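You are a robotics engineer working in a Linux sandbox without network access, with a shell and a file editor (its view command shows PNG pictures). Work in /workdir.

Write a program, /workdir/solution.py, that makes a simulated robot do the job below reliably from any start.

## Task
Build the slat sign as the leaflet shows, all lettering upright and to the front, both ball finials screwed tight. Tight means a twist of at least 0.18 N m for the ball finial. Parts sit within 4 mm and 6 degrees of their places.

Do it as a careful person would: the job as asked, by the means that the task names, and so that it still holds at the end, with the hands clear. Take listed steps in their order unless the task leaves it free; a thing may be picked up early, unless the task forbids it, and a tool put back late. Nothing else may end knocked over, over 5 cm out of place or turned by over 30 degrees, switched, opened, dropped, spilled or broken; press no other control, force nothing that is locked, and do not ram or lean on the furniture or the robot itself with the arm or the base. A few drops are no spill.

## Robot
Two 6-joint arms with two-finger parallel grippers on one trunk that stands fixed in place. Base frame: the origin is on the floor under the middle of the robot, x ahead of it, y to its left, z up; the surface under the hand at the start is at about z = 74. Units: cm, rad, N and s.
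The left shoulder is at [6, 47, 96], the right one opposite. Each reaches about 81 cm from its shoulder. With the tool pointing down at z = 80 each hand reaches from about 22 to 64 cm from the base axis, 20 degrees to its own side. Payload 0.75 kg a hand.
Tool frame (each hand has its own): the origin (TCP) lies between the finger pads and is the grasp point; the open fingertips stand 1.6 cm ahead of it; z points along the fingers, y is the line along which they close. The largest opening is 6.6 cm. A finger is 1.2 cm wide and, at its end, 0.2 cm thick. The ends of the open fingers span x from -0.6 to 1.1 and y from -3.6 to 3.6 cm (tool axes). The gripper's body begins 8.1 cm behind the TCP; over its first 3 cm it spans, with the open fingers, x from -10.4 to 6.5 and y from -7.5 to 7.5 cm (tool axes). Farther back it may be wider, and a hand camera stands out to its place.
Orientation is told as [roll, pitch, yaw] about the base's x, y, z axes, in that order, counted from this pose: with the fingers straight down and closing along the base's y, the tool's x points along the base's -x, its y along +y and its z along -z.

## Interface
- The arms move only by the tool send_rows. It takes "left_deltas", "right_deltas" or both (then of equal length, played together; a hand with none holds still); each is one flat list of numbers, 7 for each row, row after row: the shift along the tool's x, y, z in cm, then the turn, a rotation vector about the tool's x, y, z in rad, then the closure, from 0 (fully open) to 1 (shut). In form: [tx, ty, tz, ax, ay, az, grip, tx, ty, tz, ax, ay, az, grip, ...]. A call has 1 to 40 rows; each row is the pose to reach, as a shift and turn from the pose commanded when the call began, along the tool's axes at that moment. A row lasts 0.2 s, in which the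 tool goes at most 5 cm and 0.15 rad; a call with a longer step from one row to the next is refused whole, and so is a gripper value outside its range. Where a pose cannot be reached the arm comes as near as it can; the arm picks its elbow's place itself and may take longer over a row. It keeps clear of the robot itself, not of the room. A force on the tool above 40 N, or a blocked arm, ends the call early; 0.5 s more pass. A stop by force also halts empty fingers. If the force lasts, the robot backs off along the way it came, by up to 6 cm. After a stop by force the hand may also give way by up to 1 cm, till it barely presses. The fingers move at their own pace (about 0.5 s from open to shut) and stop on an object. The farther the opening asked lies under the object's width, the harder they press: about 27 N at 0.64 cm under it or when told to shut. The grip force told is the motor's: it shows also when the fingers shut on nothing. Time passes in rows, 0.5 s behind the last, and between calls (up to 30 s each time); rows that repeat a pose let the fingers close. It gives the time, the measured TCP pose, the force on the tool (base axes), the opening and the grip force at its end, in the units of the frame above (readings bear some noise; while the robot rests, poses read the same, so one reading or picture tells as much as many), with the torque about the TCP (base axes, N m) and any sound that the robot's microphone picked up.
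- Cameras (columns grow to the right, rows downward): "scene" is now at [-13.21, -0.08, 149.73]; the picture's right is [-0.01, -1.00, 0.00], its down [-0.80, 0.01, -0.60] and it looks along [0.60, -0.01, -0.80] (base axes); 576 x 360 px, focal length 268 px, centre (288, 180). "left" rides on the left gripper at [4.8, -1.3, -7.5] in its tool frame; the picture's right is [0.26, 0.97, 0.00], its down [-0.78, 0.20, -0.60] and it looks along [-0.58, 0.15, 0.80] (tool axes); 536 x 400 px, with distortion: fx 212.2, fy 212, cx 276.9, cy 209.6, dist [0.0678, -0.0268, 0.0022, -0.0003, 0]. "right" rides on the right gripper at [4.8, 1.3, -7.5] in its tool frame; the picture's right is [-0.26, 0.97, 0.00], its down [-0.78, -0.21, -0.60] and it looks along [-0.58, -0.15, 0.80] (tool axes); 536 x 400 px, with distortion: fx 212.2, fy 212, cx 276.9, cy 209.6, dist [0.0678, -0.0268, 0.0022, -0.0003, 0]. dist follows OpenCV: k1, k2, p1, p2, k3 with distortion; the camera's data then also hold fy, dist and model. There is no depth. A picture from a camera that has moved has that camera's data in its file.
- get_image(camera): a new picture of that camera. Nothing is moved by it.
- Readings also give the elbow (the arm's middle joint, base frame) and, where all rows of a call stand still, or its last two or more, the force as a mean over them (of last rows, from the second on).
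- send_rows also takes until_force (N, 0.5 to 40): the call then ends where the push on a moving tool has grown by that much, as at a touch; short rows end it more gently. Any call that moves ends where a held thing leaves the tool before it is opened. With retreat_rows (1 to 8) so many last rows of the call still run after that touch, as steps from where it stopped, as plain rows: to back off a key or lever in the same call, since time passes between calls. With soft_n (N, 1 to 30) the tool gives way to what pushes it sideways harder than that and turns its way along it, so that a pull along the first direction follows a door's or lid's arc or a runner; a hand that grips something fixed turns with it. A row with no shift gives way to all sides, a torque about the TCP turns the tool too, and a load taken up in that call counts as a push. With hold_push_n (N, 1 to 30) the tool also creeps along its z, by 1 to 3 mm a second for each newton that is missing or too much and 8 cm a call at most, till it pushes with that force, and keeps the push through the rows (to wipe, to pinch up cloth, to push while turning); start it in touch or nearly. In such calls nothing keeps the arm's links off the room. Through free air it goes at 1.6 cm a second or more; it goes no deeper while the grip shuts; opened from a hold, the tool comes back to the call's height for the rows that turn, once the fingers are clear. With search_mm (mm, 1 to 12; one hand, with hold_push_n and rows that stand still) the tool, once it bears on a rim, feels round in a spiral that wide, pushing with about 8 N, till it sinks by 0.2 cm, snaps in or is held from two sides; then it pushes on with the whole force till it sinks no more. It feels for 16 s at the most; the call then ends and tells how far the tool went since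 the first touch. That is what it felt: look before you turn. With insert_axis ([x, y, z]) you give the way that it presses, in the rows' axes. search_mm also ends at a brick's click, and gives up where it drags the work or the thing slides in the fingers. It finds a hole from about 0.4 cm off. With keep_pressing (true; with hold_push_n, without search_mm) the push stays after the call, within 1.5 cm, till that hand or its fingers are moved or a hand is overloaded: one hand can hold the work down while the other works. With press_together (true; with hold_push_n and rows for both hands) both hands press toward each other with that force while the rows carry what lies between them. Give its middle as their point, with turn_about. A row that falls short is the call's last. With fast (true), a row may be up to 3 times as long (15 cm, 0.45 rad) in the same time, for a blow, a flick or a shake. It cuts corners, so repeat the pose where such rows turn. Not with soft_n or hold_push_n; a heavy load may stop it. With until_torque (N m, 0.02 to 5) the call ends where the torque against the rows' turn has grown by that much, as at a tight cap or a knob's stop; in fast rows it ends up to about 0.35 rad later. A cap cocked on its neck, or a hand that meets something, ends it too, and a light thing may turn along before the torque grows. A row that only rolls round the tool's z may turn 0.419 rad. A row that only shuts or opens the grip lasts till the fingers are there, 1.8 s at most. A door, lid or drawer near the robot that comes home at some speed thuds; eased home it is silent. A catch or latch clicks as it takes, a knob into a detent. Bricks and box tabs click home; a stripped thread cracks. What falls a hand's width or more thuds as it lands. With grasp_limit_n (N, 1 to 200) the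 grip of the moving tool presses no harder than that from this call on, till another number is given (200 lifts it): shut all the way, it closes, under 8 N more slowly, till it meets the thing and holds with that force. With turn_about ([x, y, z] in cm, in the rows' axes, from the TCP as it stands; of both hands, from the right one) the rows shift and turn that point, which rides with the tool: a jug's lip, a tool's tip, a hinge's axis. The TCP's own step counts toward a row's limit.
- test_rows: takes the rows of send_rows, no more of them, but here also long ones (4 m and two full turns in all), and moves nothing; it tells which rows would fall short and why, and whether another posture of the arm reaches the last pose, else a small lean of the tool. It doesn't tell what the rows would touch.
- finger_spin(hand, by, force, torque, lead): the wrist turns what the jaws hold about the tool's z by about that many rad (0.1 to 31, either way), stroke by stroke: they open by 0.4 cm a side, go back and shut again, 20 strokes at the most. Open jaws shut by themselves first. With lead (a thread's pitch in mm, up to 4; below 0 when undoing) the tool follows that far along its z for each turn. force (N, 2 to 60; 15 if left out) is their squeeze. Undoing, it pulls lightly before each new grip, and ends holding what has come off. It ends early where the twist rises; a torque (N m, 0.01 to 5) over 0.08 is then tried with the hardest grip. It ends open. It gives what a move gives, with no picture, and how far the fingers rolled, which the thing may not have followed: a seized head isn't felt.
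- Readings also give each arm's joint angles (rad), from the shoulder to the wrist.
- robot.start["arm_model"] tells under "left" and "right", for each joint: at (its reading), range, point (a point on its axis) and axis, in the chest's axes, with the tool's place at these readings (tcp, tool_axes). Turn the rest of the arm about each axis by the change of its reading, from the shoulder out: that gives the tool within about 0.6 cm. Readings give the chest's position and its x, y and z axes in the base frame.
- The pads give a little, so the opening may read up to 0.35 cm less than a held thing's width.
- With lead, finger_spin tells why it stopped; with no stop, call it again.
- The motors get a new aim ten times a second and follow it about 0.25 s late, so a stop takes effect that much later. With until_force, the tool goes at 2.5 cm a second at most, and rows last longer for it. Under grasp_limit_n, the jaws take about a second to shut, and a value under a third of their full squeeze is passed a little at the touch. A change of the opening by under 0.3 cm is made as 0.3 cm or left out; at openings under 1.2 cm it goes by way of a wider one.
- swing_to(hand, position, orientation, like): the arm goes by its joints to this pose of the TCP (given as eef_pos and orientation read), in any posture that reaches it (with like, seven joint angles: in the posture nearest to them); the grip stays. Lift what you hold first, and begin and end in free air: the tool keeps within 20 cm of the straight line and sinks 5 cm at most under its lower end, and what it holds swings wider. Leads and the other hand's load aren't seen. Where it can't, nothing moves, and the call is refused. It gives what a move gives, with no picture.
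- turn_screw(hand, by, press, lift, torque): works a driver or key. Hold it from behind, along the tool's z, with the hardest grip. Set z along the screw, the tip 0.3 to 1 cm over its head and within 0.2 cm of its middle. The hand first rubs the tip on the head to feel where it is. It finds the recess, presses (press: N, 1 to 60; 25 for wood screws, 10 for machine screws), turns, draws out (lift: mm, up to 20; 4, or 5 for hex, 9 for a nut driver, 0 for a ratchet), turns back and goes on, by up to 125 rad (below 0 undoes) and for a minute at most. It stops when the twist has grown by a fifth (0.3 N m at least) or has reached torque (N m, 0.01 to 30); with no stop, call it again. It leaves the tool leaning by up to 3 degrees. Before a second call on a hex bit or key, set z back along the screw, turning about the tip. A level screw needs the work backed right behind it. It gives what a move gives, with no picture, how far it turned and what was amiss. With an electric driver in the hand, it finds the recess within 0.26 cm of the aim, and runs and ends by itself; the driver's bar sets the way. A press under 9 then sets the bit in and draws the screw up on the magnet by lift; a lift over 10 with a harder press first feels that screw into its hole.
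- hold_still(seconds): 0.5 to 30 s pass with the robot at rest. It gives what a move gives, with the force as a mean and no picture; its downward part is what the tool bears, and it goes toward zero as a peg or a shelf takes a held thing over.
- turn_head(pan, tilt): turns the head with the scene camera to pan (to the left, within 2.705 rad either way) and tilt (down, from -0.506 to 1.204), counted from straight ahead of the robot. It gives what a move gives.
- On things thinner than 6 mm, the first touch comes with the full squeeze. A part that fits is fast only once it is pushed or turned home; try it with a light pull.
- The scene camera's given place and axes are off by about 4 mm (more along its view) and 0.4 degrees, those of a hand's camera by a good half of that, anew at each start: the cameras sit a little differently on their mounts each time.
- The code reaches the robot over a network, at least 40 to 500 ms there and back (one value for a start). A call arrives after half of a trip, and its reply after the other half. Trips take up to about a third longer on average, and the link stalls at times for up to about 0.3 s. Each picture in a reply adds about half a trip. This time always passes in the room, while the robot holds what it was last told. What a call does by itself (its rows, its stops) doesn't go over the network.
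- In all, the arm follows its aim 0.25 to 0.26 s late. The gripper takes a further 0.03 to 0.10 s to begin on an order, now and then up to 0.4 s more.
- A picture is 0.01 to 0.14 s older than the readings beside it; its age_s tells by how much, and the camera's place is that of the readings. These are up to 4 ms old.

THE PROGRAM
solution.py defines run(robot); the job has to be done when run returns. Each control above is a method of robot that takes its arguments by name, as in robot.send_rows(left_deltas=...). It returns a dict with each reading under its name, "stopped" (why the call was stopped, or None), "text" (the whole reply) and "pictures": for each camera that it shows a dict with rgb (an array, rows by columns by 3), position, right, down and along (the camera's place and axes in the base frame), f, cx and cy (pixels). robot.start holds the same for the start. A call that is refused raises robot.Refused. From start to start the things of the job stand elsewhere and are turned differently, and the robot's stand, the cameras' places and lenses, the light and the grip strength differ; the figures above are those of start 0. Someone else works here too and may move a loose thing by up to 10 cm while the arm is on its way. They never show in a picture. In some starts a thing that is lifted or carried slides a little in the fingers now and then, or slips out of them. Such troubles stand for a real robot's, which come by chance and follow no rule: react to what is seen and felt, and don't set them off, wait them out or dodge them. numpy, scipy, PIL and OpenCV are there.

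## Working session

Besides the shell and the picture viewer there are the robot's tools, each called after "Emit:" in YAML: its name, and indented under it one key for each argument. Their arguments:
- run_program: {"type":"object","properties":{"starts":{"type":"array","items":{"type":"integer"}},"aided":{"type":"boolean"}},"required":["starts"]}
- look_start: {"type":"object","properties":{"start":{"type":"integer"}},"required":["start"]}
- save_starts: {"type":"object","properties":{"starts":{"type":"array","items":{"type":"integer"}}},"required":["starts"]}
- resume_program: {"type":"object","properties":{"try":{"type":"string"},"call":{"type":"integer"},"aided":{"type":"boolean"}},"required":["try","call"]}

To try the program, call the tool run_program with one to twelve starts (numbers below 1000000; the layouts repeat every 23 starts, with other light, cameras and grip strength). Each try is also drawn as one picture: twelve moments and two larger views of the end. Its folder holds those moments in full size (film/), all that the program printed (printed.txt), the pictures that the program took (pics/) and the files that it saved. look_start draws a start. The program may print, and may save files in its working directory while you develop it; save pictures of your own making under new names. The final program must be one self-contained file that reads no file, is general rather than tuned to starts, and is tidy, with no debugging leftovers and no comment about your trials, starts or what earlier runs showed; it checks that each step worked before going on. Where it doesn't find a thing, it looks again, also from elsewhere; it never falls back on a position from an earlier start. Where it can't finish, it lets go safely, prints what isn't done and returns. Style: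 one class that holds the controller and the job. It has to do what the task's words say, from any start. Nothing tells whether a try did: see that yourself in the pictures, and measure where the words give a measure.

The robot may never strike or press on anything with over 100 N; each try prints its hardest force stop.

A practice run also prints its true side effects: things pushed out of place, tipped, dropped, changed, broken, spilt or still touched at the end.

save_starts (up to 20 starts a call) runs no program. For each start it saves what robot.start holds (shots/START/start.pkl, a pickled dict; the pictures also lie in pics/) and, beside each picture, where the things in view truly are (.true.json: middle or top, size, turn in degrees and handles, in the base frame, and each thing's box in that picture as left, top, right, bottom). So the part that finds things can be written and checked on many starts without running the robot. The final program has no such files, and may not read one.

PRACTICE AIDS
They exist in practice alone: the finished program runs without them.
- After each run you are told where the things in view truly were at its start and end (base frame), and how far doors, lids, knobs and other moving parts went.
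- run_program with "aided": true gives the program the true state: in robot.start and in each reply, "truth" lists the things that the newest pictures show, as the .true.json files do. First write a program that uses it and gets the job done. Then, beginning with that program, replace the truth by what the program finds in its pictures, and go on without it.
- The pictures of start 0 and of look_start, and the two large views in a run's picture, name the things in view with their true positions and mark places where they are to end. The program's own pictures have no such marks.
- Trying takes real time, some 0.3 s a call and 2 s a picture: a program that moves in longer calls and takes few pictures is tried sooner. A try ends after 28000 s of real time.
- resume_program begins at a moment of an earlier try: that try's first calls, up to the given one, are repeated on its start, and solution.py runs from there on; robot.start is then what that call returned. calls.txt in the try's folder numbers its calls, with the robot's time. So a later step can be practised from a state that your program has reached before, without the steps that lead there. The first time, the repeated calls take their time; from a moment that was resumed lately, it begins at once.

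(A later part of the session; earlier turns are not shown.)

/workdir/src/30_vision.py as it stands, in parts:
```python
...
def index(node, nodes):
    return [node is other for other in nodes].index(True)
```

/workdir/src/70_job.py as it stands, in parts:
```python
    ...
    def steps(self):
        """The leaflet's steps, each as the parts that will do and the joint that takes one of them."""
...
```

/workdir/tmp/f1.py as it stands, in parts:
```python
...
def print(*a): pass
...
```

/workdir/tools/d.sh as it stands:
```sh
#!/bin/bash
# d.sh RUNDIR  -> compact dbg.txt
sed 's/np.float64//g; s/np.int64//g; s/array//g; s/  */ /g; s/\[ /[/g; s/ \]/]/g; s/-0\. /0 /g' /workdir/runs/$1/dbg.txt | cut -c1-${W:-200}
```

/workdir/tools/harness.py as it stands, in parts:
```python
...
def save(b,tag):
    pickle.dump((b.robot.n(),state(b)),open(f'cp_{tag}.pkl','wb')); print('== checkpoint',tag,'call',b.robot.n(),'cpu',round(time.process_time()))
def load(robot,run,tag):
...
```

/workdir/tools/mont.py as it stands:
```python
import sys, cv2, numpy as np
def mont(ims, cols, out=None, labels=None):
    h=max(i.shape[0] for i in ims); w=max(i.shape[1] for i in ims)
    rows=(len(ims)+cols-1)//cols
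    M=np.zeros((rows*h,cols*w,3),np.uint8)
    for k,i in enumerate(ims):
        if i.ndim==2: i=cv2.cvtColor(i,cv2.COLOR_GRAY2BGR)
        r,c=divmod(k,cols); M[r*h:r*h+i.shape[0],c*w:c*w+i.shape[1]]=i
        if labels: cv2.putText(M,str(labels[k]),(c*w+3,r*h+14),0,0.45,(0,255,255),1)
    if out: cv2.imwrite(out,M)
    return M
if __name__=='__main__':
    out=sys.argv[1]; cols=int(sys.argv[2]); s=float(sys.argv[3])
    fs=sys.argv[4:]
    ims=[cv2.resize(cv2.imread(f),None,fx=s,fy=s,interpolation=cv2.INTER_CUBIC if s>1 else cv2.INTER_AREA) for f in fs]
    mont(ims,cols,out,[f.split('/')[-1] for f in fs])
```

```bash
cd /workdir && cat src/45_look.py
```

```text
    # -------------------------------------------------------------------------------- looking

    def read(self, reply):
        """Takes over the readings of a reply."""
        self.reply = reply
        for arm in self.arms:
            axes = Rotation.from_euler("xyz", reply[arm.name + "_orientation"]).as_matrix() @ DOWN
            tool = pose(reply[arm.name + "_eef_pos"], axes)
            if arm.lens is None:
                picture = reply["pictures"][arm.name]
                arm.lens = arm.mount.rest = inv(tool) @ camera_pose(picture)
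                arm.view, arm.shoulder = view_of(picture, arm.camera), arm.base.rest
            arm.width = reply[arm.name + "_grip_width"]
            arm.fingers[0].rest, arm.fingers[1].rest = shift(y=np.array([0.5, -0.5]) * arm.width)
            self.moved(arm, tool)
        self.refresh()

    def moved(self, arm, tool):
        q = joints_for(arm.side, inv(arm.shoulder) @ tool)
        keep = np.exp(-length(q - arm.q) / 0.7)
        arm.hand.rest = untwist(keep * twist(arm.hand.rest))
        self.loosen(arm.hand, WOBBLE * np.sqrt(1 - keep ** 2), keep)
        arm.q = q

    def picture(self, arm=None):
        """A new view from a hand's camera, or else from the head's."""
        name = arm.name if arm else "scene"
        picture = self.robot.get_image(camera=name)["pictures"][name]
        if arm:
            self.moved(arm, camera_pose(picture) @ inv(arm.lens))
            self.put(arm.camera, np.eye(4), [0.008] * 3 + [0.0005] * 3, arm.mount)
        else:
            self.head.rest = camera_pose(picture)
        self.refresh()
        return view_of(picture, arm.camera if arm else self.scene)

    def blockers(self):
        return self.things(but=[self.table, self.surroundings])

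    def tint(self, view):
        """Gives a view its colours, taken against the bare table's."""
        if view.tints is None:
            points = np.stack(grid(np.arange(20, 70, 1.5), np.arange(-50, 34, 1.5), TABLE), 1)
            pixels, shown = project(view, points)
            shown[shown] = ~hidden(view.camera.world[:3, 3], points[shown], self.blockers())
            pixels = pixels[shown] if shown.sum() > 20 else pixels
            logs = np.log((view.image + 8) / (np.median(sample(view.image, pixels), 0) + 8))
            view.tints = np.float32(logs @ np.array([[1 / 3, 1, 0], [1 / 3, -1, -1], [1 / 3, 0, 1]]))

    def tints_at(self, view, frame, points):
        """The tints at those of these points of a frame that show; None if few do."""
        self.tint(view)
        points = apply(frame.world, points)
        pixels, shown = project(view, points)
        shown &= ~hidden(view.camera.world[:3, 3], points, self.blockers())
        return sample(view.tints, pixels[shown]) if shown.sum() >= max(2, len(points) / 4) else None

    def motions(self, view, nodes):
        """The errors that bear on a view of these nodes, and how each node moves with them."""
        motions = np.array([self.motion(node) for node in nodes]) - self.motion(view.camera)
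        used = np.flatnonzero((np.abs(motions).max((0, 1)) > 1e-9) & (self.cov.diagonal() > 0))
        return used, motions[:, :, used]

    def guesses(self, view, nodes):
        """A few sets of errors that lay the nodes' edges near those in the picture."""
        marks = marks_of(view, nodes, self.blockers())
        if marks.weights.sum() < 3:
            return []
        used, motions = self.motions(view, nodes)
        pixels, rows = trace(view, marks)
        pick = np.searchsorted(np.cumsum(marks.weights), np.linspace(0.002, 0.998, 300)
                               * marks.weights.sum())
        variances, axes = np.linalg.eigh(self.cov[np.ix_(used, used)])
        scales = np.sqrt(variances.clip(1e-14))
        moves = rows[pick] @ motions[marks.owner[pick]] @ (axes * scales)
        ways = np.linalg.eigh(np.tensordot(moves, moves, ((0, 1), (0, 1))))[1][:, :-7:-1]
        mixes = best_mixes(view, pixels[pick], marks.normals[pick], moves @ ways)
        return [self.cov[:, used] @ (axes / scales) @ ways @ mix for mix in mixes]

    def fit(self, view, nodes, errors, radii=(4, 3, 2.5, 2, 1.5)):
        """Refines errors till the nodes' edges lie on the picture's. Nothing is taken over yet."""
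        self.refresh(errors)
        marks = marks_of(view, nodes, self.blockers())
        if not len(marks.owner):
            return None
        shown = marks.totals
        used, motions = self.motions(view, nodes)
        cov, motions = self.cov[np.ix_(used, used)], motions[marks.owner]
        for radius in radii:
            pixels, rows = trace(view, marks)
            rows = np.einsum("nk,nka,nam->nm", marks.normals, rows, motions, optimize=True)
            miss, strength = edges_near(view, pixels, marks, radius)
            goal = miss + rows @ errors[used]
            for _ in range(4):
                trust = marks.trust * strength / (1 + (miss / (0.45 * radius)) ** 2) ** 2
                gain = rows.T @ (rows * trust[:, None])
                pull = np.linalg.solve(np.eye(len(used)) + gain @ cov, rows.T @ (goal * trust))
                miss = goal - rows @ (cov @ pull)
            errors = self.cov[:, used] @ pull
            self.refresh(errors)
        agreed = np.bincount(marks.owner, marks.weights * strength * np.exp(-(miss / 0.9) ** 2),
                             len(nodes))
        surprise = pull @ cov @ pull
        return SimpleNamespace(errors=errors, used=used, gain=gain, pull=pull, surprise=surprise,
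                               shown=shown, shares=agreed / (shown + 2),
                               merit=(agreed.sum() - 0.15 * surprise) / (shown.sum() + 5))

    def best_fit(self, view, nodes):
        fits = [self.fit(view, nodes, errors) for errors in self.guesses(view, nodes)]
        self.refresh()
        return max(filter(None, fits), key=lambda fit: fit.merit, default=None)

    def suspect(self, view, nodes, fit, frames, part=None):
        """Tries whether these (frame, sigma) are far off. If that fits clearly better, they are loosened.

        A part in a hand is sought by itself, and if it fits poorly, also turned between the pads.
        """
        cov, self.cov = self.cov, np.zeros_like(self.cov)
        for frame, sigma in frames:
            self.loosen(frame, sigma)
        extra, starts, fits = self.cov, [0 * fit.errors], [fit]
        if part:
            pivots = [0, -0.25, 0.25, -0.5, 0.5] if fit.shares[index(part, nodes)] < 0.55 else [0]
            starts = fit.errors + np.outer(pivots, np.eye(len(cov))[part.parent.slot[4]])
        for start in starts:
            self.refresh(start)
            self.cov = extra if part else cov + extra
            guesses = self.guesses(view, [part] if part else nodes)
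            self.cov = cov + extra
            fits += filter(None, (self.fit(view, nodes, start + errors) for errors in guesses))
        bold, self.cov = max(fits, key=lambda fit: fit.merit), cov
        if bold.merit > fit.merit + 0.01 and (bold.shares > np.maximum(fit.shares + 0.07, 0.55)).any():
            print('   suspect', [f.name for f, _ in frames], fit.shown.astype(int), fit.shares, bold.shares, [(bold.errors - fit.errors)[f.slot] for f, _ in frames]) #D
            self.cov[bold.used, bold.used] += (1.5 * extra.diagonal()[bold.used] * bold.pull) ** 2
            fit = self.fit(view, nodes, bold.errors, (2, 1.5)) or fit
        self.refresh()
        return fit

    def wary_fit(self, view, nodes):
        """The best fit, also if a part has slid in a hand, a thing was nudged or an arm has strayed."""
        fit = self.best_fit(view, nodes)
        for arm in self.arms:
            if fit and among(arm.held, nodes) and fit.shares[index(arm.held, nodes)] < 0.85:
                fit = self.suspect(view, nodes, fit, [(arm.grasp, SLIDE)], arm.held)
        if fit and (fit.shares[fit.shown > 20] < 0.75).any():
            roots = [node for node in self.parts + self.racks if node.parent is None
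                     and any(among(node, lineage(other)) for other in nodes)]
            fit = self.suspect(view, nodes, fit, [(arm.hand, 3 * WOBBLE) for arm in self.arms]
                               + [(root, NUDGE) for root in roots])
        return fit

    def observe(self, view, nodes, search=True, least=0.42):
        """Corrects all frames by what a view shows of these nodes; returns those that it confirms."""
        nodes = [node for node in nodes if among(node, self.things())]
        if not nodes:
            return []
        fit = self.wary_fit(view, nodes) if search else self.fit(view, nodes, np.zeros(len(self.cov)))
        self.shares = fit and (round(float(fit.surprise)), fit.shares, fit.shown.astype(int)) #D
        if fit and fit.surprise < 60:
            nodes = [n for n, shown, share in zip(nodes, fit.shown, fit.shares)
                     if shown > 3.5 and share > least]
            fit = nodes and self.fit(view, nodes, fit.errors, (2, 1.5))
            if fit:
                across = self.cov[:, fit.used]
                self.cov = self.cov - across @ np.linalg.solve(
                    np.eye(len(fit.used)) + fit.gain @ across[fit.used], fit.gain @ across.T)
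                self.cov = (self.cov + self.cov.T) / 2
                self.refresh(fit.errors, commit=True)
                return nodes
        self.refresh()
        return []

    def candidates(self, view, thing, reach, fallen):
        """Yields (match, pose, whether it lies on something) where a thing's colours show in a view."""
        self.tint(view)
        members = [thing] + self.children(thing)
        middle = apply(thing.world, thing.shape.middle)[:2]
        area = (middle, (reach, reach)) if reach else ((52, -6), (32, 42))
        others = self.things(but=[self.table, self.surroundings, *members, *self.left.body, *self.right.body])
        twins = [other for other in others if other.name == thing.name]
        for stance in thing.stances if fallen else thing.stances[:1]:
            probes = [(apply(inv(thing.world) @ member.world, point).round(2),
                       (colour,) if colour else member.colour, weight) for member in members
                      for point, colour, weight in probes_of(member, stance if member is thing else np.eye(4))]
            span = 180 if fallen and not among(thing, self.slats) else 90
            yaws = np.arange(-span, span, 3) * DEG + yaw_of(thing.world)
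            yaws = yaws[:1] if among(thing, self.finials) and stance[2, 2] > 0.99 else yaws
            kept = 0
            for match, x, y, yaw in likely_places(view, probes, *area, yaws, 8):
                place = upright(x, y, TABLE, yaw) @ stance
                points, radii = apply(place, thing.shape.balls[:, :3]), thing.shape.balls[:, 3]
                raised = (gaps(points, others) < radii / 2).any()
                taken = (gaps(points, twins) < 1).mean() > 0.7 if fallen else raised
                foreign = not reach and gaps(place[:3, 3], [self.surroundings]) < 0
                if match > (0.35 if fallen else 0.2) and kept < 3 and not taken and not foreign:
                    kept += 1
                    yield match, shift(z=0.7 * raised) @ place, raised

    def find(self, view, thing, reach=None, fallen=False):
        """Searches a view for a thing on the table: all over, or this far round its last place."""
        outlined = [member for member in [thing] + self.children(thing) if len(member.shape.edges)]
        before, cov, options = vars(thing).copy(), self.cov, []
        for match, place, raised in list(self.candidates(view, thing, reach, fallen)):
            self.cov = np.zeros_like(cov)
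            self.lay(thing, place, 0.9, raised)
            fit = self.best_fit(view, outlined)
            if fit:
                self.refresh(fit.errors)
                options.append((match + fit.merit - 0.1 * raised, thing.world, raised))
                if fallen: print('   option', match, fit.merit, raised, twist(thing.world)) #D
        self.cov = cov.copy()
        if options:
            _, place, raised = max(options, key=lambda option: option[0])
            self.lay(thing, place, 4, raised)
            if self.observe(view, outlined, search=False):
                return True
        vars(thing).update(before)
        self.cov = cov
        self.refresh()
        return False

    def lay(self, thing, place, sigma, raised=False):
        """Takes a thing to rest near this place: on the table, or on whatever lies there."""
        if not raised:
            stance = thing.stances[(thing.stances[:, 2, :3] @ place[2, :3]).argmax()]
            floor = place @ inv(stance)
            place = upright(*floor[:2, 3], TABLE, yaw_of(floor)) @ stance
        self.put(thing, place, [0, 0, 0, 0.001, 0.0005, 0])
        spin = 0 if among(thing, self.finials) and place[2, 2] > 0.99 else sigma / 12
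        self.unsettle(thing, [sigma, sigma, 0.01 + 0.6 * raised, 0.1 * raised, 0.1 * raised, spin])
        thing.known = True
        self.refresh()

    def read_label(self, view):
        """Turns the foot's frame so that the label is at its front, if a long side shows well."""
        foot = self.foot
        sight = unit(apply(inv(foot.world), view.camera.world[:3, 3]) - 1.8 * Z)
        middle, ends = (
            self.tints_at(view, foot, np.stack(grid(xs, 4.3 * np.sign(sight[1]), [1.4, 2.2]), 1))
            for xs in (np.linspace(-6, 6, 13), [-10, -9, 9, 10]))
        if not self.label_seen and abs(sight[1]) > 0.3 and middle is not None and ends is not None:
            brighter = np.median(middle[:, 0]) - np.median(ends[:, 0])
            self.label_seen = not 0.15 < brighter < 0.35
            if self.label_seen and (brighter > 0.25) == (sight[1] > 0):
                self.hang(foot, None, foot.world @ turn(Z, np.pi))

    def name_colours(self, view, parts, colours):
        """Tells coloured parts apart, and lists them in the order of these colours."""
        tints = [self.tints_at(view, part, [point for point, _, weight in part.probes if weight > 0])
                 for part in parts]
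        if any(tint is None for tint in tints):
            return False
        matches = np.array([[likeness(tint, colour).mean() for tint in tints] for colour in colours])
        rows, order = linear_sum_assignment(matches, maximize=True)
        if np.sort(matches[rows, order])[1] < 0.4:
            return False
        parts[:] = [parts[i] for i in order]
        for part, colour in zip(parts, colours):
            part.colour, part.name = (colour,), f"{colour} {part.name}"
        return True

    def look(self, arm, nodes):
        """Takes a picture with a hand's camera; returns those of these nodes that it confirms."""
        return self.observe(self.picture(arm), nodes)
```

```bash
cd /workdir && python tools/mont.py tmp/m.png 2 0.8 runs/041_start1/v0324.jpg runs/041_start1/v0329.jpg runs/041_start1/v0386.jpg runs/041_start1/v0441.jpg
```

```text
(no output)
```

View /workdir/tmp/m.png

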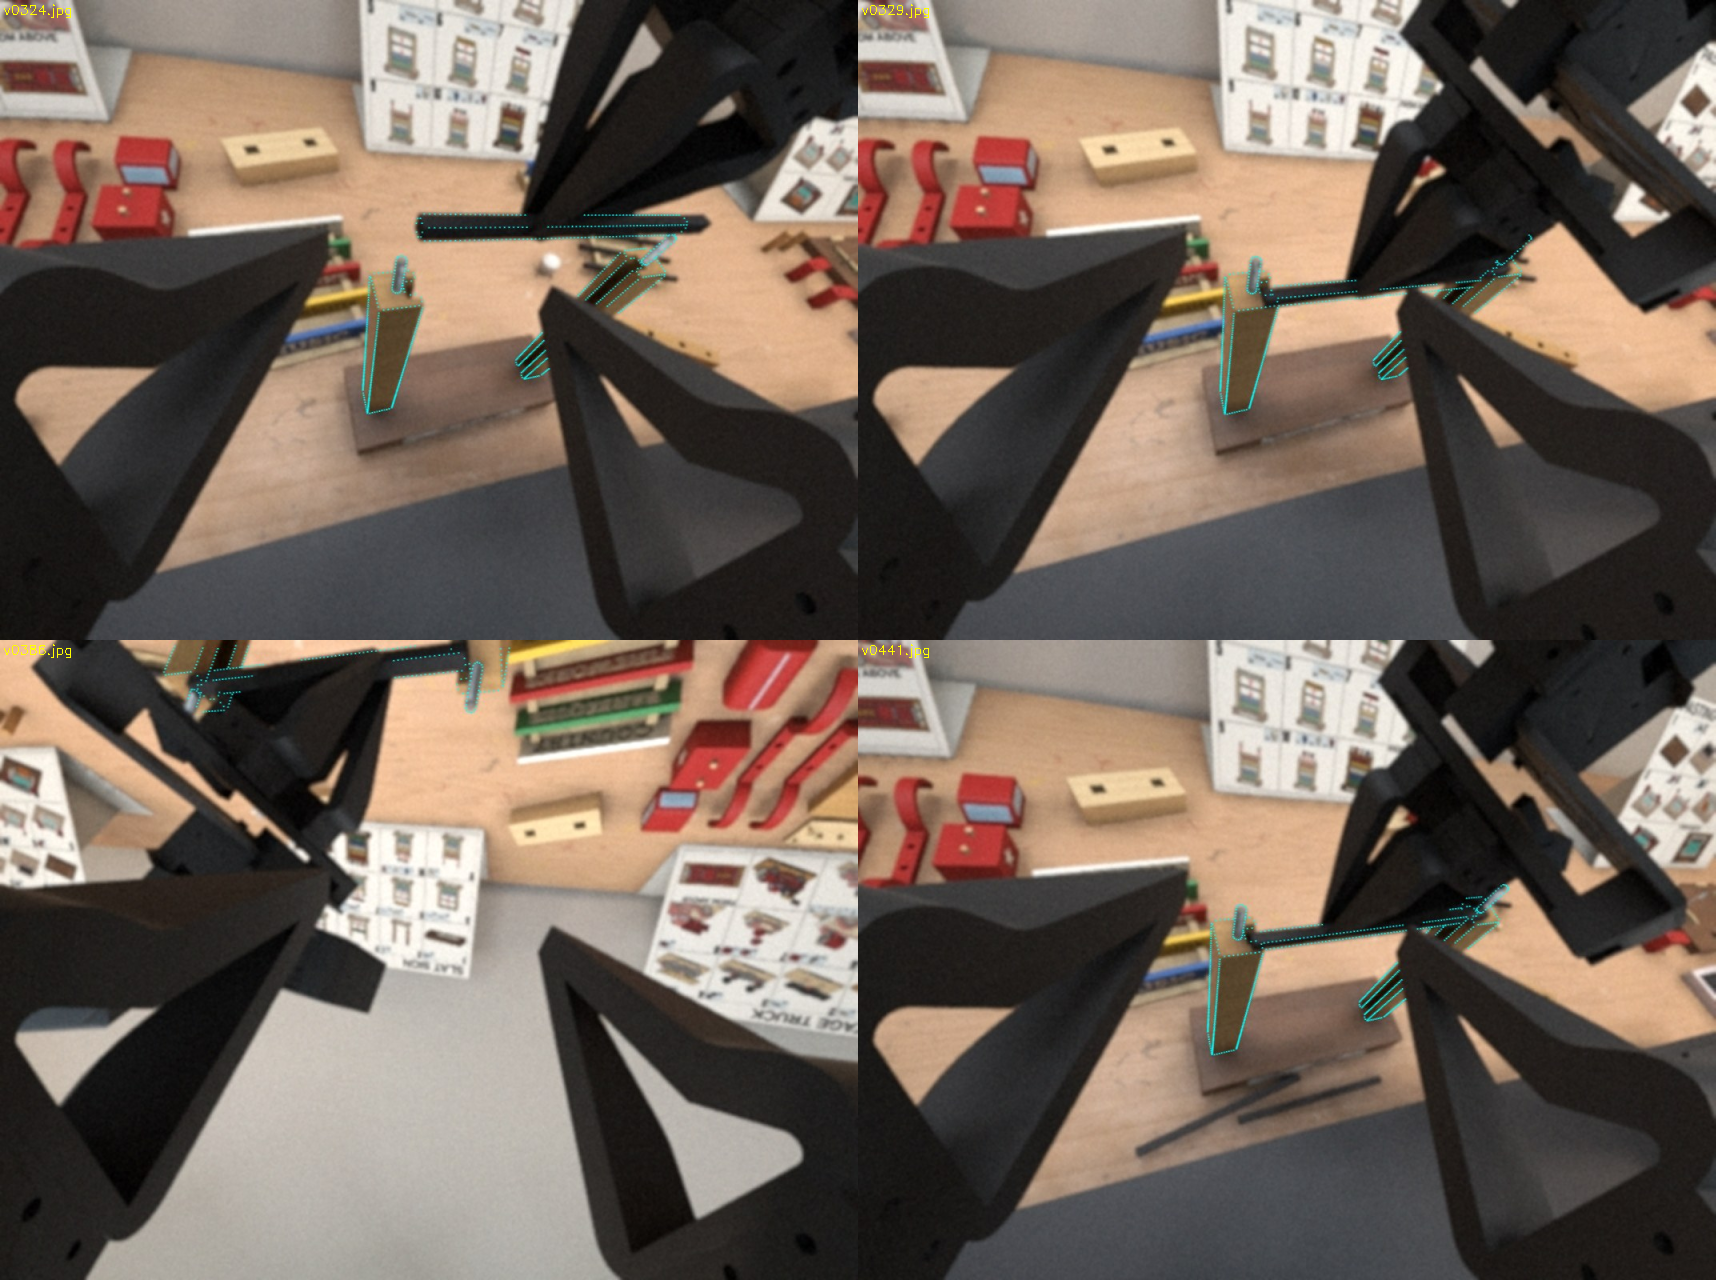

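```bash
cd /workdir && cat > tools/steps.py <<'E'
import sys,re
# steps.py RUNDIR... -> one line per step
for d in sys.argv[1:]:
    print('==',d); cur=[]; sus=0
    for l in open(f'/workdir/runs/{d}/dbg.txt'):
        l=re.sub(r' +',' ',l.replace('np.float64','').replace('np.int64','').replace('array','')).replace('[ ','[').replace(' ]',']').strip()
        if l.startswith('plan'): cur.append(' '.join(l.split('[')[0].split()[1:]))
        elif l.startswith('suspect'): sus+=1
        elif l.startswith('in '): cur.append(l)
        elif l.startswith('down'):
            m=eval(l[l.index('[['):]); cur.append('dn%.1f'%max(abs(v) for r in m for v in r))
        elif l.startswith('after'):
            v=[float(x) for x in l[7:-1].split()]; cur.append('af%.1f/%.0f'%(max(map(abs,v[:3])),max(map(abs,v[3:]))))
        elif 'heard' in l: cur.append('('+l.split()[1]+l.split('heard:')[1][:12]+')')
        elif 'STOPPED' in l: cur.append('STOP'+l.split()[1])
        elif 'TROUBLE' in l: cur.append('!!'+l[2:].replace('TROUBLE ','')[:50])
        elif l.startswith('stroke'): cur.append('%.2f'%float(l.split()[1])) if float(l.split()[1])>.1 else None
        elif l.startswith('== checkpoint') and 'trouble' not in l:
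            w=l.split(); print(w[2],'@'+w[4],'s%d'%sus,' '.join(cur)[:int(__import__('os').environ.get('W',260))]); cur=[]; sus=0
E
python tools/steps.py 041_start5 041_start7 041_start9 041_start11
```

```text
== 041_start5
survey @18 s0 
clear @79 s1 cross rail right finial right finial left
haul @129 s0 
1 @176 s1 post left in 1 [1.28] dn0.3 af0.0/0
2 @241 s0 post left in 1 [0.81] dn0.2 af0.0/0
3 @278 s0 spacer right in 0 [1.24 2.33] dn0.2 af0.1/0
4 @311 s0 green slat left in 0 [1.66 0.83] dn0.1 af0.1/0
5 @344 s0 spacer right in 0 [0.98 2.36] dn0.2 af0.0/0
6 @379 s0 blue slat left in 0 [2.03 0.65] dn0.2 af0.0/0
7 @417 s0 spacer right in 0 [0.5 1.86] dn0.2 af0.1/0
8 @457 s0 white slat left in 0 [2.1 0.78] dn0.1 af0.1/0
9 @494 s2 spacer right in 0 [0.9 1.43] dn0.3 af0.0/0
10 @530 s2 yellow slat left in 0 [1.8 0.74] dn0.2 af0.0/0
11 @577 s4 spacer right in 0 [1.11 0.96] dn3.0 af0.1/0
12 @619 s3 red slat left in 0 [2.16 0.86] (612 thud) dn0.3 af0.0/0
13 @654 s0 cross rail right in 0 [1.07 0.96] dn0.2 af0.1/0
on13 @701 s2 finial left in 1 [0.13] dn0.2 af0.3/0
14 @882 s0 0.29
on14 @1163 s8 finial right in 1 [-0.1] in 2 [-0.09] in 3 [0.26] in 4 [-0.03] in 6 [-0.01] in 7 [-0.02] in 8 [0.] in 9 [-0.15] in 10 [-0.17] in 11 [-0.15] in 12 [-0.15] in 13 [-0.14] !!1066 the finial does not go in in 1 [-0.14] in 2 [-0.1] in 3 [-0.08] in 4 [-0.07] in 5 [0.
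15 @1352 s0 0.28
16 @1468 s5 red star right in 1 [0.17] in 2 [0.15] in 3 [-0.08] in 4 [0.9] dn0.2 af0.1/1
17 @1526 s1 white star right in 1 [-0.17] in 2 [0.94] dn0.2 af0.0/0
18 @1574 s4 blue star right in 1 [0.94] dn0.1 af0.0/0
== 041_start7
survey @18 s1 
clear @94 s2 cross rail right finial right !!44 the finial is not where it was finial right finial left
haul @164 s0 
1 @215 s2 post left in 1 [1.] dn0.2 af0.0/0
2 @273 s2 post left in 1 [0.89] dn0.2 af0.0/1
3 @313 s1 spacer right in 0 [1.05 2.04] dn0.1 af0.0/0
4 @353 s2 green slat left in 0 [2.08 0.65] dn0.1 af0.1/0
5 @400 s4 spacer right in 0 [0.8 0.68] dn0.5 af0.3/0
6 @433 s2 blue slat left in 0 [2.22 0.78] dn0.2 af0.1/0
7 @539 s4 spacer right in 0 [2.16 0.62] dn2.8 !!487 the spacer is not in its place spacer right in 0 [0.58 2.33] dn1.7 af0.2/0
8 @585 s2 white slat left in 0 [1.89 1.04] dn0.6 af0.1/0
9 @635 s2 spacer right in 0 [0.97 2.44] dn0.6 af0.5/3
10 @692 s1 yellow slat left in 0 [1.98 1.01] dn0.1 af0.5/2
11 @752 s3 spacer left !!695 the spacer is not where it was spacer left in 0 [0.8 2.15] dn0.2 af0.3/0
12 @805 s2 red slat left in 0 [2.46 1.17] dn0.3 af0.6/1
fail @1709 s11 cross rail right in 0 [0.03 0.01] in 1 [0.12 -0.02] in 2 [0.1 -0.] in 3 [0.06 0.02] in 4 [0.11 0.04] in 5 [0.12 0.04] in 6 [0.12 0.07] in 7 [0.11 0.07] in 8 [0.16 0.] in 9 [0.12 0.09] in 10 [0.08 -0.01] in 11 [0.02 0.05] in 12 [0.13 0.02] in 13 [0.08 0.04] !!1
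== 041_start9
survey @18 s0 
clear @79 s1 cross rail right finial right finial left
haul @130 s0 
1 @186 s0 post left in 1 [1.] dn0.1 af0.0/0
2 @233 s0 post left in 1 [1.06] dn0.4 af0.0/0
3 @273 s1 spacer right in 0 [0.69 2.16] dn0.4 af0.0/0
4 @312 s0 green slat left in 0 [2.25 0.83] dn0.2 af0.1/0
5 @366 s4 spacer right in 0 [1.79 0.5] dn0.7 af0.1/0
6 @426 s4 blue slat left in 0 [-0.07 1.42] in 1 [2.24 0.82] dn0.3 af0.1/0
7 @478 s2 spacer right in 0 [0.92 2.23] dn0.6 af0.0/1
8 @536 s1 white slat left in 0 [2.2 0.19] in 1 [2.2 1.1] dn0.5 af0.1/0
9 @572 s1 spacer right in 0 [0.8 1.79] dn0.6 af0.1/2
10 @622 s0 yellow slat left in 0 [1.8 0.79] dn0.4 af0.2/1
11 @662 s1 spacer right in 0 [0.94 2.1] dn0.5 af0.1/1
12 @705 s1 red slat left in 0 [1.9 0.82] dn0.4 af0.4/3
fail @1425 s16 cross rail right in 0 [-0.03 -0.] in 1 [0.05 0.02] in 2 [0.12 0.13] in 3 [0.17 0.07] in 4 [0.08 0.05] in 5 [0.07 0.02] in 6 [0.08 0.02] in 7 [0.06 0.05] in 8 [0.08 0.04] in 9 [0.08 0.03] in 10 [0.07 0.02] in 11 [0.06 0.07] in 12 [0.02 0.05] in 13 [0.08 0.02] !
== 041_start11
survey @18 s1 
clear @90 s1 cross rail left finial right finial left
haul @145 s0 
1 @197 s3 post left in 1 [0.96] dn0.4 af0.0/0
2 @291 s0 post left in 1 [-0.17] in 2 [0.93] dn0.7 af0.0/1
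3 @336 s2 spacer right in 0 [0.72 1.81] dn0.2 af0.0/0
4 @372 s0 green slat left in 0 [1.98 0.91] dn0.2 af0.0/0
5 @413 s0 spacer right in 0 [0.99 2.11] dn0.1 af0.1/0
6 @631 s9 blue slat left in 0 [2.14 0.81] !!485 the blue slat and its place do not show in 1 [-3.59 2.23] in 2 [-2.87 1.46] in 3 [0.01 -2.1] in 4 [-0.15 -2.24] in 5 [2.18 0.91] STOP624 STOP625 dn11.9 af0.0/1
7 @670 s0 spacer right in 0 [2.16 0.97] dn0.1 af0.1/0
8 @712 s0 white slat left in 0 [1.96 0.7] dn0.2 af0.0/0
9 @765 s3 spacer right in 0 [0.21 0.91] in 1 [1.1 2.53] dn0.5 af0.1/0
10 @802 s1 yellow slat left in 0 [2.08 0.96] dn0.2 af0.1/0
11 @843 s2 spacer right in 0 [0.99 2.16] dn0.1 af0.4/0
12 @879 s1 red slat left in 0 [1.88 0.83] dn0.2 af0.1/1
13 @925 s0 cross rail left in 0 [0.72 0.75] dn0.3 af0.1/0
on13 @971 s2 finial left in 1 [0.31] dn0.1 af0.0/0
14 @1157 s0 0.27
on14 @1216 s1 finial right in 1 [0.04] in 2 [0.37] dn0.1 af0.1/0
15 @1413 s0 0.28
16 @1514 s1 red star right in 1 [-0.02] in 2 [0.02] in 3 [0.56] dn0.1 af0.1/1
17 @1569 s1 white star right in 1 [0.8] dn0.1 af0.0/1
18 @1656 s2 blue star right in 1 [-0.02] in 2 [0.89] dn0.1 af0.1/0
```

```bash
cd /workdir && W=200 python tools/steps.py 041_start12 041_start14 041_start18 041_start16 041_start2 041_start8
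```

```text
== 041_start12
survey @18 s0 
clear @82 s4 cross rail left finial right finial left
haul @139 s0 
1 @200 s0 post left in 1 [1.09] dn0.5 af0.0/0
2 @286 s0 post left in 1 [0.82] dn0.5 af0.0/0
3 @355 s4 spacer right in 0 [-0.21 4.75] in 1 [0.95 2.07] dn0.0 !!350 the spacer is not in its place
4 @388 s0 green slat left in 0 [2.08 0.96] dn0.1 af0.1/0
5 @459 s4 spacer right in 0 [0.66 0.25] in 1 [0.98 2.68] dn0.3 af0.1/0
6 @513 s1 blue slat left in 0 [1.86 0.49] dn0.2 af0.0/0
7 @663 s11 spacer right in 0 [0.27 0.39] in 2 [0.45 0.68] !!583 the spacer slipped out spacer right in 0 [1.06 0.17] in 1 [2.39 0.81] dn1.2 af0.0/0
8 @703 s3 white slat left in 0 [2.07 0.6] dn0.4 af0.5/1
9 @738 s2 spacer right in 0 [1.03 2.34] dn0.2 af0.1/1
10 @858 s3 yellow slat left in 0 [7.01 6.05] !!792 the yellow slat and its place do not show !!808 a part lay askew in the hand yellow slat left in 0 [1.53 0.52] dn0.2 af0.1/0
11 @907 s1 spacer left !!861 the spacer is not where it was spacer right in 0 [2.31 0.51] dn0.3 af0.1/0
12 @968 s3 red slat left in 0 [1.81 0.24] in 1 [2.32 1.25] dn0.1 af0.1/0
fail @1969 s22 cross rail left in 0 [0.06 0.17] in 1 [0.09 0.07] in 2 [0.16 0.21] in 3 [0.11 0.11] in 4 [0.05 0.07] in 5 [0.06 0.07] in 6 [0.03 0.05] in 7 [0.04 0.11] in 8 [0.09 0.03] in 9 [0.19 0.16] in 10 [0.13 0.
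== 041_start14
survey @18 s0 
clear @83 s2 cross rail left finial right finial left
haul @135 s0 
1 @351 s8 post left in 1 [-0.12] in 2 [-0.08] in 3 [-0.07] in 4 [-0.05] in 5 [-0.53] in 6 [0.18] in 7 [-0.05] in 8 [-0.54] in 9 [0.19] in 10 [1.08] dn0.1 af0.0/0
2 @425 s1 post left in 1 [0.86] dn0.3 af0.0/0
3 @466 s2 spacer right in 0 [0.79 2.5] dn0.4 af0.0/0
4 @511 s1 green slat left in 0 [1.93 0.85] dn0.2 af0.1/0
5 @549 s0 spacer right in 0 [1.04 2.2] dn0.2 af0.0/0
6 @597 s1 blue slat left in 0 [2.05 1.07] dn0.1 af0.1/0
7 @638 s0 spacer right in 0 [0.91 1.89] dn0.3 af0.1/0
8 @684 s0 white slat left in 0 [1.96 0.79] dn0.2 af0.0/0
9 @782 s3 spacer right in 0 [0.5 0.98] !!726 the spacer slipped out spacer right in 0 [0.9 1.84] dn0.5 af0.0/0
10 @821 s1 yellow slat left in 0 [1.69 0.59] dn0.3 af0.5/0
fail @875 s0 spacer left !!824 the spacer is not where it was !!830 no hand can take the spacer to its place !!836 no hand can take the spacer to its place !!852 no hand can take the spacer to its place spacer lef
== 041_start18
survey @18 s0 
clear @89 s1 cross rail right finial right finial left
haul @186 s0 
1 @246 s0 post left in 1 [1.06] dn0.5 af0.0/1
2 @295 s1 post left in 1 [1.14] dn0.1 af0.0/0
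3 @351 s3 spacer right in 0 [0.82 2.24] dn0.2 af0.1/0
4 @390 s1 green slat left in 0 [1.97 0.84] dn0.1 af0.1/1
5 @426 s0 spacer right in 0 [0.89 2.18] dn0.1 af0.0/0
6 @464 s2 blue slat left in 0 [2.04 0.79] dn0.2 af0.1/0
7 @504 s1 spacer right in 0 [0.54 1.95] dn1.5 af0.1/0
8 @549 s1 white slat left in 0 [2. 0.67] dn0.1 af0.0/2
9 @590 s2 spacer right in 0 [0.55 1.73] dn0.2 af0.1/1
10 @625 s1 yellow slat left in 0 [1.89 0.67] dn0.4 af0.1/1
11 @674 s2 spacer right in 0 [0.95 1.96] dn0.5 af0.1/0
12 @714 s4 red slat left in 0 [1.87 0.66] dn0.3 af0.1/3
fail @1573 s14 cross rail right in 0 [0.02 0.12] in 1 [0.09 0.07] in 2 [0.09 0.09] in 3 [0.13 0.01] in 4 [0.09 0.02] in 5 [0.09 -0.01] in 6 [0.05 0.04] in 7 [0.11 0.02] in 8 [0.15 0.07] in 9 [0.14 0.05] in 10 [0.12 
== 041_start16
survey @18 s1 
clear @82 s0 cross rail right finial right finial left
haul @141 s0 
1 @197 s1 post left in 1 [0.81] dn0.6 af0.0/0
2 @416 s10 post left in 3 [-0.13] in 4 [0.23] in 5 [0.44] dn1.7 af0.0/0
3 @455 s0 spacer right in 0 [1.3 2.53] dn0.1 af0.0/0
4 @501 s0 green slat left in 0 [2.42 1.41] dn0.1 af0.1/0
5 @543 s1 spacer right in 0 [0.99 2.34] dn0.1 af0.0/0
6 @582 s1 blue slat left in 0 [1.96 0.58] dn0.2 af0.0/0
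7 @624 s0 spacer right in 0 [0.86 2.22] dn0.1 af0.0/0
8 @660 s0 white slat left in 0 [2.03 1.15] dn0.3 af0.0/0
9 @703 s0 spacer right in 0 [0.77 1.97] dn0.1 af0.0/0
10 @752 s1 yellow slat left in 0 [2.7 1.58] dn0.2 af0.0/0
11 @834 s6 spacer right in 0 [0.56 -2.03] in 2 [-0.42 1.23] in 3 [2.06 0.76] dn1.3 af0.0/0
12 @871 s1 red slat left in 0 [1.93 0.71] dn0.1 af0.0/1
13 @907 s0 cross rail right in 0 [1.57 1.46] dn0.2 af0.1/0
on13 @985 s0 finial left in 1 [-0.01] in 2 [0.04] in 3 [0.03] in 4 [0.4] dn0.1 af0.1/0
14 @1170 s0 0.27
on14 @1237 s5 finial right in 1 [-0.04] in 2 [0.29] dn0.1 af0.0/0
15 @1430 s1 0.27
16 @1519 s1 red star right in 1 [-0.01] in 2 [0.76] dn0.1 af0.1/1
fail @1585 s0 white star right !!1523 the white star is not where it was white star right !!1538 the fingers missed the white star white star right !!1556 the white star is not where it was !!1561 no hand can take 
== 041_start2
survey @18 s2 
clear @79 s3 cross rail right finial right finial left
haul @135 s0 
1 @188 s0 post left in 1 [-0.14] in 2 [0.93] dn1.4 af0.0/0
2 @236 s1 post left in 1 [0.93] dn0.4 af0.0/0
3 @274 s0 spacer right in 0 [2.13 0.7] dn0.2 af0.1/0
4 @310 s1 green slat left in 0 [2.05 1.07] dn0.3 af0.1/0
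5 @365 s4 spacer right in 0 [-0.02 1.41] in 1 [0.88 2.34] dn0.2 af0.1/0
6 @404 s0 blue slat left in 0 [2. 0.84] dn0.1 af0.1/0
7 @450 s3 spacer right in 0 [0.39 2.41] in 1 [1.05 2.46] dn0.2 af0.1/0
8 @490 s0 white slat left in 0 [1.87 0.83] dn0.2 af0.0/0
9 @527 s0 spacer right in 0 [0.87 2.04] dn0.3 af0.0/0
10 @573 s1 yellow slat left in 0 [2.02 0.83] dn0.1 af0.1/0
11 @622 s3 spacer right in 0 [1.37 2.59] in 1 [1.14 2.22] dn0.5 af0.0/0
12 @663 s1 red slat left in 0 [1.84 0.65] dn0.2 af0.1/0
13 @714 s0 cross rail right in 0 [1.08 0.88] dn0.2 af0.1/0
on13 @757 s1 finial left in 1 [0.29] dn0.1 af0.1/0
14 @947 s0 0.28
on14 @1069 s3 finial right in 1 [-0.07] in 2 [-0.1] in 3 [0.03] in 4 [-0.02] in 5 [-0.05] in 6 [-0.02] in 7 [-0.02] in 8 [0.32] dn0.1 af0.0/0
15 @1254 s0 0.27
16 @1294 s1 red star right in 1 [0.93] dn0.1 af0.1/1
17 @1350 s1 white star right in 1 [0.9] dn0.1 af0.0/1
18 @1395 s1 blue star right in 1 [0.94] dn0.1 af0.0/0
== 041_start8
survey @18 s1 
clear @75 s1 cross rail left finial right finial left
haul @129 s0 
1 @180 s1 post left in 1 [0.94] dn0.2 af0.0/1
2 @227 s3 post left in 1 [0.69] dn0.7 af0.0/0
3 @343 s6 spacer right in 0 [0.27 2.07] in 1 [-0.78 6.13] !!271 a move is out of reach !!287 a part lay askew in the hand spacer right in 0 [0.85 1.96] dn0.1 af0.0/0
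4 @385 s1 green slat left in 0 [1.87 0.93] dn0.1 af0.1/0
5 @426 s1 spacer right in 0 [0.92 2.09] dn0.2 af0.0/0
6 @467 s0 blue slat left in 0 [1.85 1.] dn0.2 af0.1/0
7 @510 s1 spacer right in 0 [0.49 2.15] dn0.2 af0.0/0
8 @554 s1 white slat left in 0 [2.02 0.94] dn0.1 af0.0/0
9 @597 s1 spacer right in 0 [1.85 0.67] dn0.3 af0.2/0
10 @638 s0 yellow slat left in 0 [1.96 1.01] dn0.3 af0.1/0
11 @676 s1 spacer right in 0 [1.06 2.14] dn0.2 af0.0/0
12 @721 s0 red slat left in 0 [1.68 0.84] dn0.2 af0.0/0
13 @761 s0 cross rail left in 0 [1. 0.98] dn0.2 af0.1/0
on13 @801 s0 finial left in 1 [0.26] dn0.1 af0.0/0
14 @978 s1 0.27
on14 @1054 s1 finial right in 1 [0.04] in 2 [0.02] in 3 [0.06] in 4 [0.37] dn0.1 af0.0/0
15 @1244 s0 0.28
16 @1318 s1 red star right in 1 [0.61] dn0.1 af0.1/1
17 @1373 s0 white star right in 1 [0.95] dn0.1 af0.1/1
18 @1426 s2 blue star right in 1 [0.83] dn0.1 af0.1/1
```

```bash
cd /workdir && cat > tools/seg.sh <<'E'
#!/bin/bash
# seg.sh RUNDIR FROMCP TOCP
W=${W:-170} bash /workdir/tools/d.sh $1 | awk -v a="== checkpoint $2 " -v b="== checkpoint $3 " 'index($0,a)==1{f=1} f{print} index($0,b)==1{exit}'
E
chmod +x tools/seg.sh; tools/seg.sh 041_start5 10 11; tools/seg.sh 041_start7 4 5;  tools/seg.sh 041_start9 4 5
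```

```text
== checkpoint 10 call 530 cpu 135
plan spacer right [0. 0. 0.15 -3.14 0. 0.14] 0.949
# 534 near spacer 11 (1, ([0.91]), ([46]))
# 536 near spacer 4.5 (0, ([0.84]), ([68]))
take spacer right short [-0.06 -0.05 -0.15] width 0.67 32.9
# 545 held 0.67 [0.25 -0.02 1.63 0. -0.01 0.] (0, ([0.73]), ([45]))
# 547 seen 2 [[0.08, 0.12, 11.34], [0.03, -0.02, 10.07]] [2.75 1.26 1.77] (1, ([0.82, 0.51, 0.]), ([48, 7, 0]))
vantage [1.35 2.] [2, 20, 70, 180, 14]
 suspect ['hand', 'hand', 'foot'] [192 55 131] [0.62 0.68 0.59] [0.71 0.7 0.59] [([0.02, -0.12, -0.29, 0. , 0.01, -0.]), ([0.07, -0.49, 0.02, 0. , 0. , -0.]), ([-0.02, -0
# 552 seen 3 [[-0.11, 0.91, 11.16], [-0.14, 0.75, 10.15]] [1.29 1.98 0.8] (3, ([0.73, 0.7 , 0.6]), ([193, 51, 136]))
 suspect ['hand', 'hand', 'foot'] [169 50 139] [0.68 0.73 0.61] [0.78 0.72 0.6] [([-0.01, -0.05, -0.18, 0. , 0. , -0.]), ([0.02, -0.21, 0.26, 0.01, 0. , -0.]), ([0.02, -0
# 556 seen 3 [[-0.02, 0.41, 7.67], [-0.07, 0.47, 6.4]] [1.57 2.05 1.36] (3, ([0.77, 0.73, 0.61]), ([173, 50, 139]))
# 561 seen 3 [[0.11, 0.09, 8.0], [0.07, 0.13, 6.87]] [1.61 1.61 0.99] (2, ([0.83, 0.71, 0.61]), ([171, 50, 139]))
# 566 seen 3 [[0.03, 0.06, 7.8], [-0.0, 0.07, 6.74]] [1.62 1.4 0.86] (1, ([0.85, 0.71, 0.6]), ([172, 49, 139]))
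 path [0.19 -0.1 0.13] [5.7, 9.6, 2.0]
 path [0.01 -0.05 0.03] [2.6, 5.2, 2.8]
 path [0.15 -0.15 -0.16] [4.4, 9.1, 3.4]
 path [0.12 -0.34 -1.1] [2.5, 6.0, 9.6]
 suspect ['grasp'] [127 49 128] [0.72 0.7 0.48] [0.8 0.71 0.49] [([0.14, -0.02, 0.15, 0.01, 0.02, 0.01])]
 suspect ['hand', 'hand', 'foot'] [134 50 129] [0.78 0.69 0.5] [0.83 0.71 0.59] [([-0.08, -0.1 , 0.1 , 0 , -0.01, -0.]), ([0.1 , -0.17, 0.16, 0. , 0. , -0.]), ([0.03, -0.
# 571 seen 3 [[-0.2, 0.32, 2.79], [-0.2, 0.2, 2.94]] [3.48 1.92 2.] (6, ([0.82, 0.73, 0.59]), ([132, 50, 133]))
in 0 [1.11 0.96]
down [-0.1, -0.1, 21.0] [[-1.15, 0.47, 3.04], [-1.17, 0.43, 2.28]]
vantage [1.19 1.46] [2, 100, 40, 90, 23]
# 577 seen 3 [[0.04, 0.09, -0.0], [0.04, 0.19, -0.05]] [1.18 0.44 1.97] (9, ([0.59, 0.6 , 0.69]), ([36, 63, 68]))
after [0.04 0.14 -0.02 -0.08 0.14 0.32]
== checkpoint 11 call 577 cpu 147
== checkpoint 4 call 353 cpu 83
plan spacer right [-3.8 0. 0.15 -3.05 0. 0.73] 16.196
# 357 near spacer 11 (2, ([0.81, 0.88, 0.84, 0.77]), ([28, 132, 145, 137]))
# 359 near spacer 4.5 (1, ([0.77, 0.78, 0.66, 0.71]), ([40, 106, 109, 55]))
take spacer right short [0.13 -0.07 0.01] width 0.7 23.2
# 366 held 0.7 [0.27 -0.02 1.64 0.01 -0.01 -0.] (1, ([0.76]), ([41]))
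# 368 seen 2 [[-0.03, 0.23, 21.99], [-0.07, 0.35, 20.85]] [2.4 1. 1.32] (1, ([0.79, 0.77, 0.]), ([40, 56, 0]))
vantage [1.24 1.67] [0, 340, 55, 180, 14]
 suspect ['hand', 'hand', 'foot'] [140 103 143] [0.54 0.76 0.78] [0.67 0.78 0.78] [([-0.17, -0.05, -0.13, 0. , 0. , -0.]), ([0.33, -0.34, 0.1 , 0. , 0 , 0.]), ([-0.09, -0
# 372 seen 3 [[0.45, 0.72, 22.33], [0.39, 0.73, 20.84]] [1.3 1.36 1.01] (5, ([0.71, 0.79, 0.79]), ([143, 106, 144]))
 suspect ['hand', 'hand', 'foot'] [112 103 143] [0.65 0.77 0.78] [0.74 0.77 0.77] [([-0.04, 0.14, -0.03, 0 , 0 , -0.]), ([0.02, -0.19, 0.4 , 0. , 0 , -0.]), ([0.11, -0.13
# 378 seen 3 [[-0.31, 0.37, 18.52], [-0.35, 0.33, 17.48]] [0.82 1.39 1.47] (3, ([0.75, 0.77, 0.76]), ([111, 103, 146]))
# 382 seen 3 [[0.05, 0.04, 18.86], [0.02, -0.01, 17.88]] [0.74 1.19 1.26] (1, ([0.77, 0.82, 0.77]), ([111, 102, 143]))
 path [0.2 -0.07 0.01] [1.5, 2.2, 1.6]
 path [0. 0.01 -0.11] [0.8, 1.3, 1.3]
 path [-0.03 -0.07 -0.04] [2.4, 6.1, 1.8]
 path [0.01 -0.46 -0.67] [0.9, 1.8, 9.9]
 suspect ['grasp'] [72 95 120] [0.59 0.34 0.69] [0.82 0.34 0.7] [([0.16, -0.03, 0.1 , 0.01, 0.08, 0.])]
 suspect ['hand', 'hand', 'foot'] [58 101 121] [0.64 0.32 0.71] [0.78 0.73 0.71] [([0.06, 0.15, 0.04, 0. , 0 , 0.01]), ([0.1 , -0.02, 0.08, 0. , 0. , -0.]), ([-0.19, -0.0
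# 387 seen 3 [[0.03, -0.01, 14.2], [0.03, 0.0, 14.32]] [0.91 1.09 1.62] (4, ([0.8 , 0.73, 0.69]), ([53, 95, 121]))
in 0 [0.8 0.68]
down [1.0, -0.5, 7.3] [[-0.16, -0.01, 0.48], [-0.17, -0.27, 0.29]]
vantage [1.14 1.4] [1, 80, 40, 90, 18]
# 395 seen 2 [[0.01, 0.02, -0.0], [0.01, 0.01, -0.0]] [1.02 1.07 2.05] (2, ([0.31, 0.58, 0.86]), ([24, 65, 126]))
# 397 seen 2 [[0.03, 0.02, -0.01], [0.03, -0.01, -0.01]] [1.03 1.07 2.06] (6, ([0.35, 0.47, 0.78]), ([49, 6, 246]))
# 400 seen 3 [[0.02, 0.13, -0.34], [0.02, 0.12, -0.35]] [1.03 0.85 1.48] (4, ([0.59, 0.81, 0.63]), ([71, 66, 135]))
after [0.02 0.13 -0.35 0.01 0.02 -0.03]
== checkpoint 5 call 400 cpu 100
== checkpoint 4 call 312 cpu 74
plan spacer right [3.8 0. 0.15 0. 2.67 0.] 16.596
# 316 near spacer 11 (2, ([0.85, 0.85, 0.84, 0.87]), ([161, 146, 133, 40]))
# 318 near spacer 4.5 (1, ([0.75, 0.74, 0.76, 0.71]), ([80, 112, 111, 67]))
take spacer right short [-0.07 0.08 0.06] width 0.68 33.2
# 325 held 0.68 [0.26 -0.02 1.62 0. 0 -0.] (0, ([0.89]), ([48]))
# 328 seen 2 [[-0.0, 0.22, 21.11], [-0.04, 0.12, 22.26]] [2.42 0.98 1.33] (1, ([0.77, 0.84, 0.]), ([36, 52, 0]))
vantage [1.25 1.87] [1, 340, 55, 180, 14]
 suspect ['hand', 'hand', 'foot'] [147 88 124] [0.62 0.77 0.8] [0.73 0.77 0.79] [([-0.07, -0.05, -0.17, 0 , 0. , -0.]), ([0.26, -0.29, 0.18, 0. , 0 , -0.01]), ([-0.02, -0
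# 332 seen 3 [[-0.12, -0.53, 21.1], [-0.18, -0.43, 22.42]] [1.19 1.92 1.39] (4, ([0.75, 0.78, 0.79]), ([145, 89, 126]))
 suspect ['grasp'] [107 86 120] [0.62 0.76 0.81] [0.7 0.76 0.81] [([0.28, 0 , 0.13, 0. , 0.01, -0.])]
 suspect ['hand', 'hand', 'foot'] [116 87 120] [0.66 0.76 0.81] [0.75 0.77 0.8] [([-0.02, 0 , -0.05, 0 , 0. , -0.]), ([0.12, -0.11, 0.16, 0. , 0. , -0.]), ([-0.01, -0.06,
# 338 seen 3 [[-0.21, -0.26, 17.34], [-0.24, -0.18, 18.39]] [1. 1.88 2.06] (2, ([0.69, 0.77, 0.8]), ([112, 87, 121]))
# 347 seen 3 [[-0.02, -0.22, 17.77], [-0.06, -0.13, 18.89]] [0.84 1.56 1.69] (1, ([0.75, 0.76, 0.8]), ([117, 85, 121]))
# 352 seen 3 [[-0.06, -0.08, 17.74], [-0.1, 0.02, 18.82]] [0.77 1.34 1.48] (2, ([0.73, 0.78, 0.81]), ([117, 86, 121]))
 path [0.06 -0.08 -0.16] [1.2, 1.1, 1.6]
 path [-0.01 -0.1 0.04] [0.9, 1.0, 2.9]
 path [0.04 -0.16 0.08] [4.8, 7.6, 1.2]
 path [-0.03 -0.43 -0.54] [2.8, 5.5, 7.9]
 suspect ['hand', 'hand', 'foot'] [71 83 96] [0.66 0.61 0.73] [0.67 0.73 0.77] [([0.06, -0.03, -0.07, 0. , 0 , 0.01]), ([0.25, 0.1 , -0.08, 0 , 0. , -0.]), ([-0.27, 0.02,
# 357 seen 3 [[-0.27, 0.05, 13.21], [-0.32, 0.16, 14.5]] [1.33 1.6 2.5] (3, ([0.65, 0.73, 0.74]), ([67, 80, 96]))
in 0 [1.79 0.5]
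down [0.8, 0.4, 5.4] [[0.73, -0.13, 0.1], [0.73, -0.0, 0.38]]
vantage [1.22 1.38] [0, 100, 55, 180, 18]
# 366 seen 3 [[-0.01, -0.11, -0.1], [-0.01, -0.12, -0.11]] [1.04 0.62 1.9] (4, ([0.66, 0.65, 0.89]), ([5, 13, 81]))
after [-0.01 -0.12 -0.11 0.17 0.04 -0.02]
== checkpoint 5 call 366 cpu 87
```

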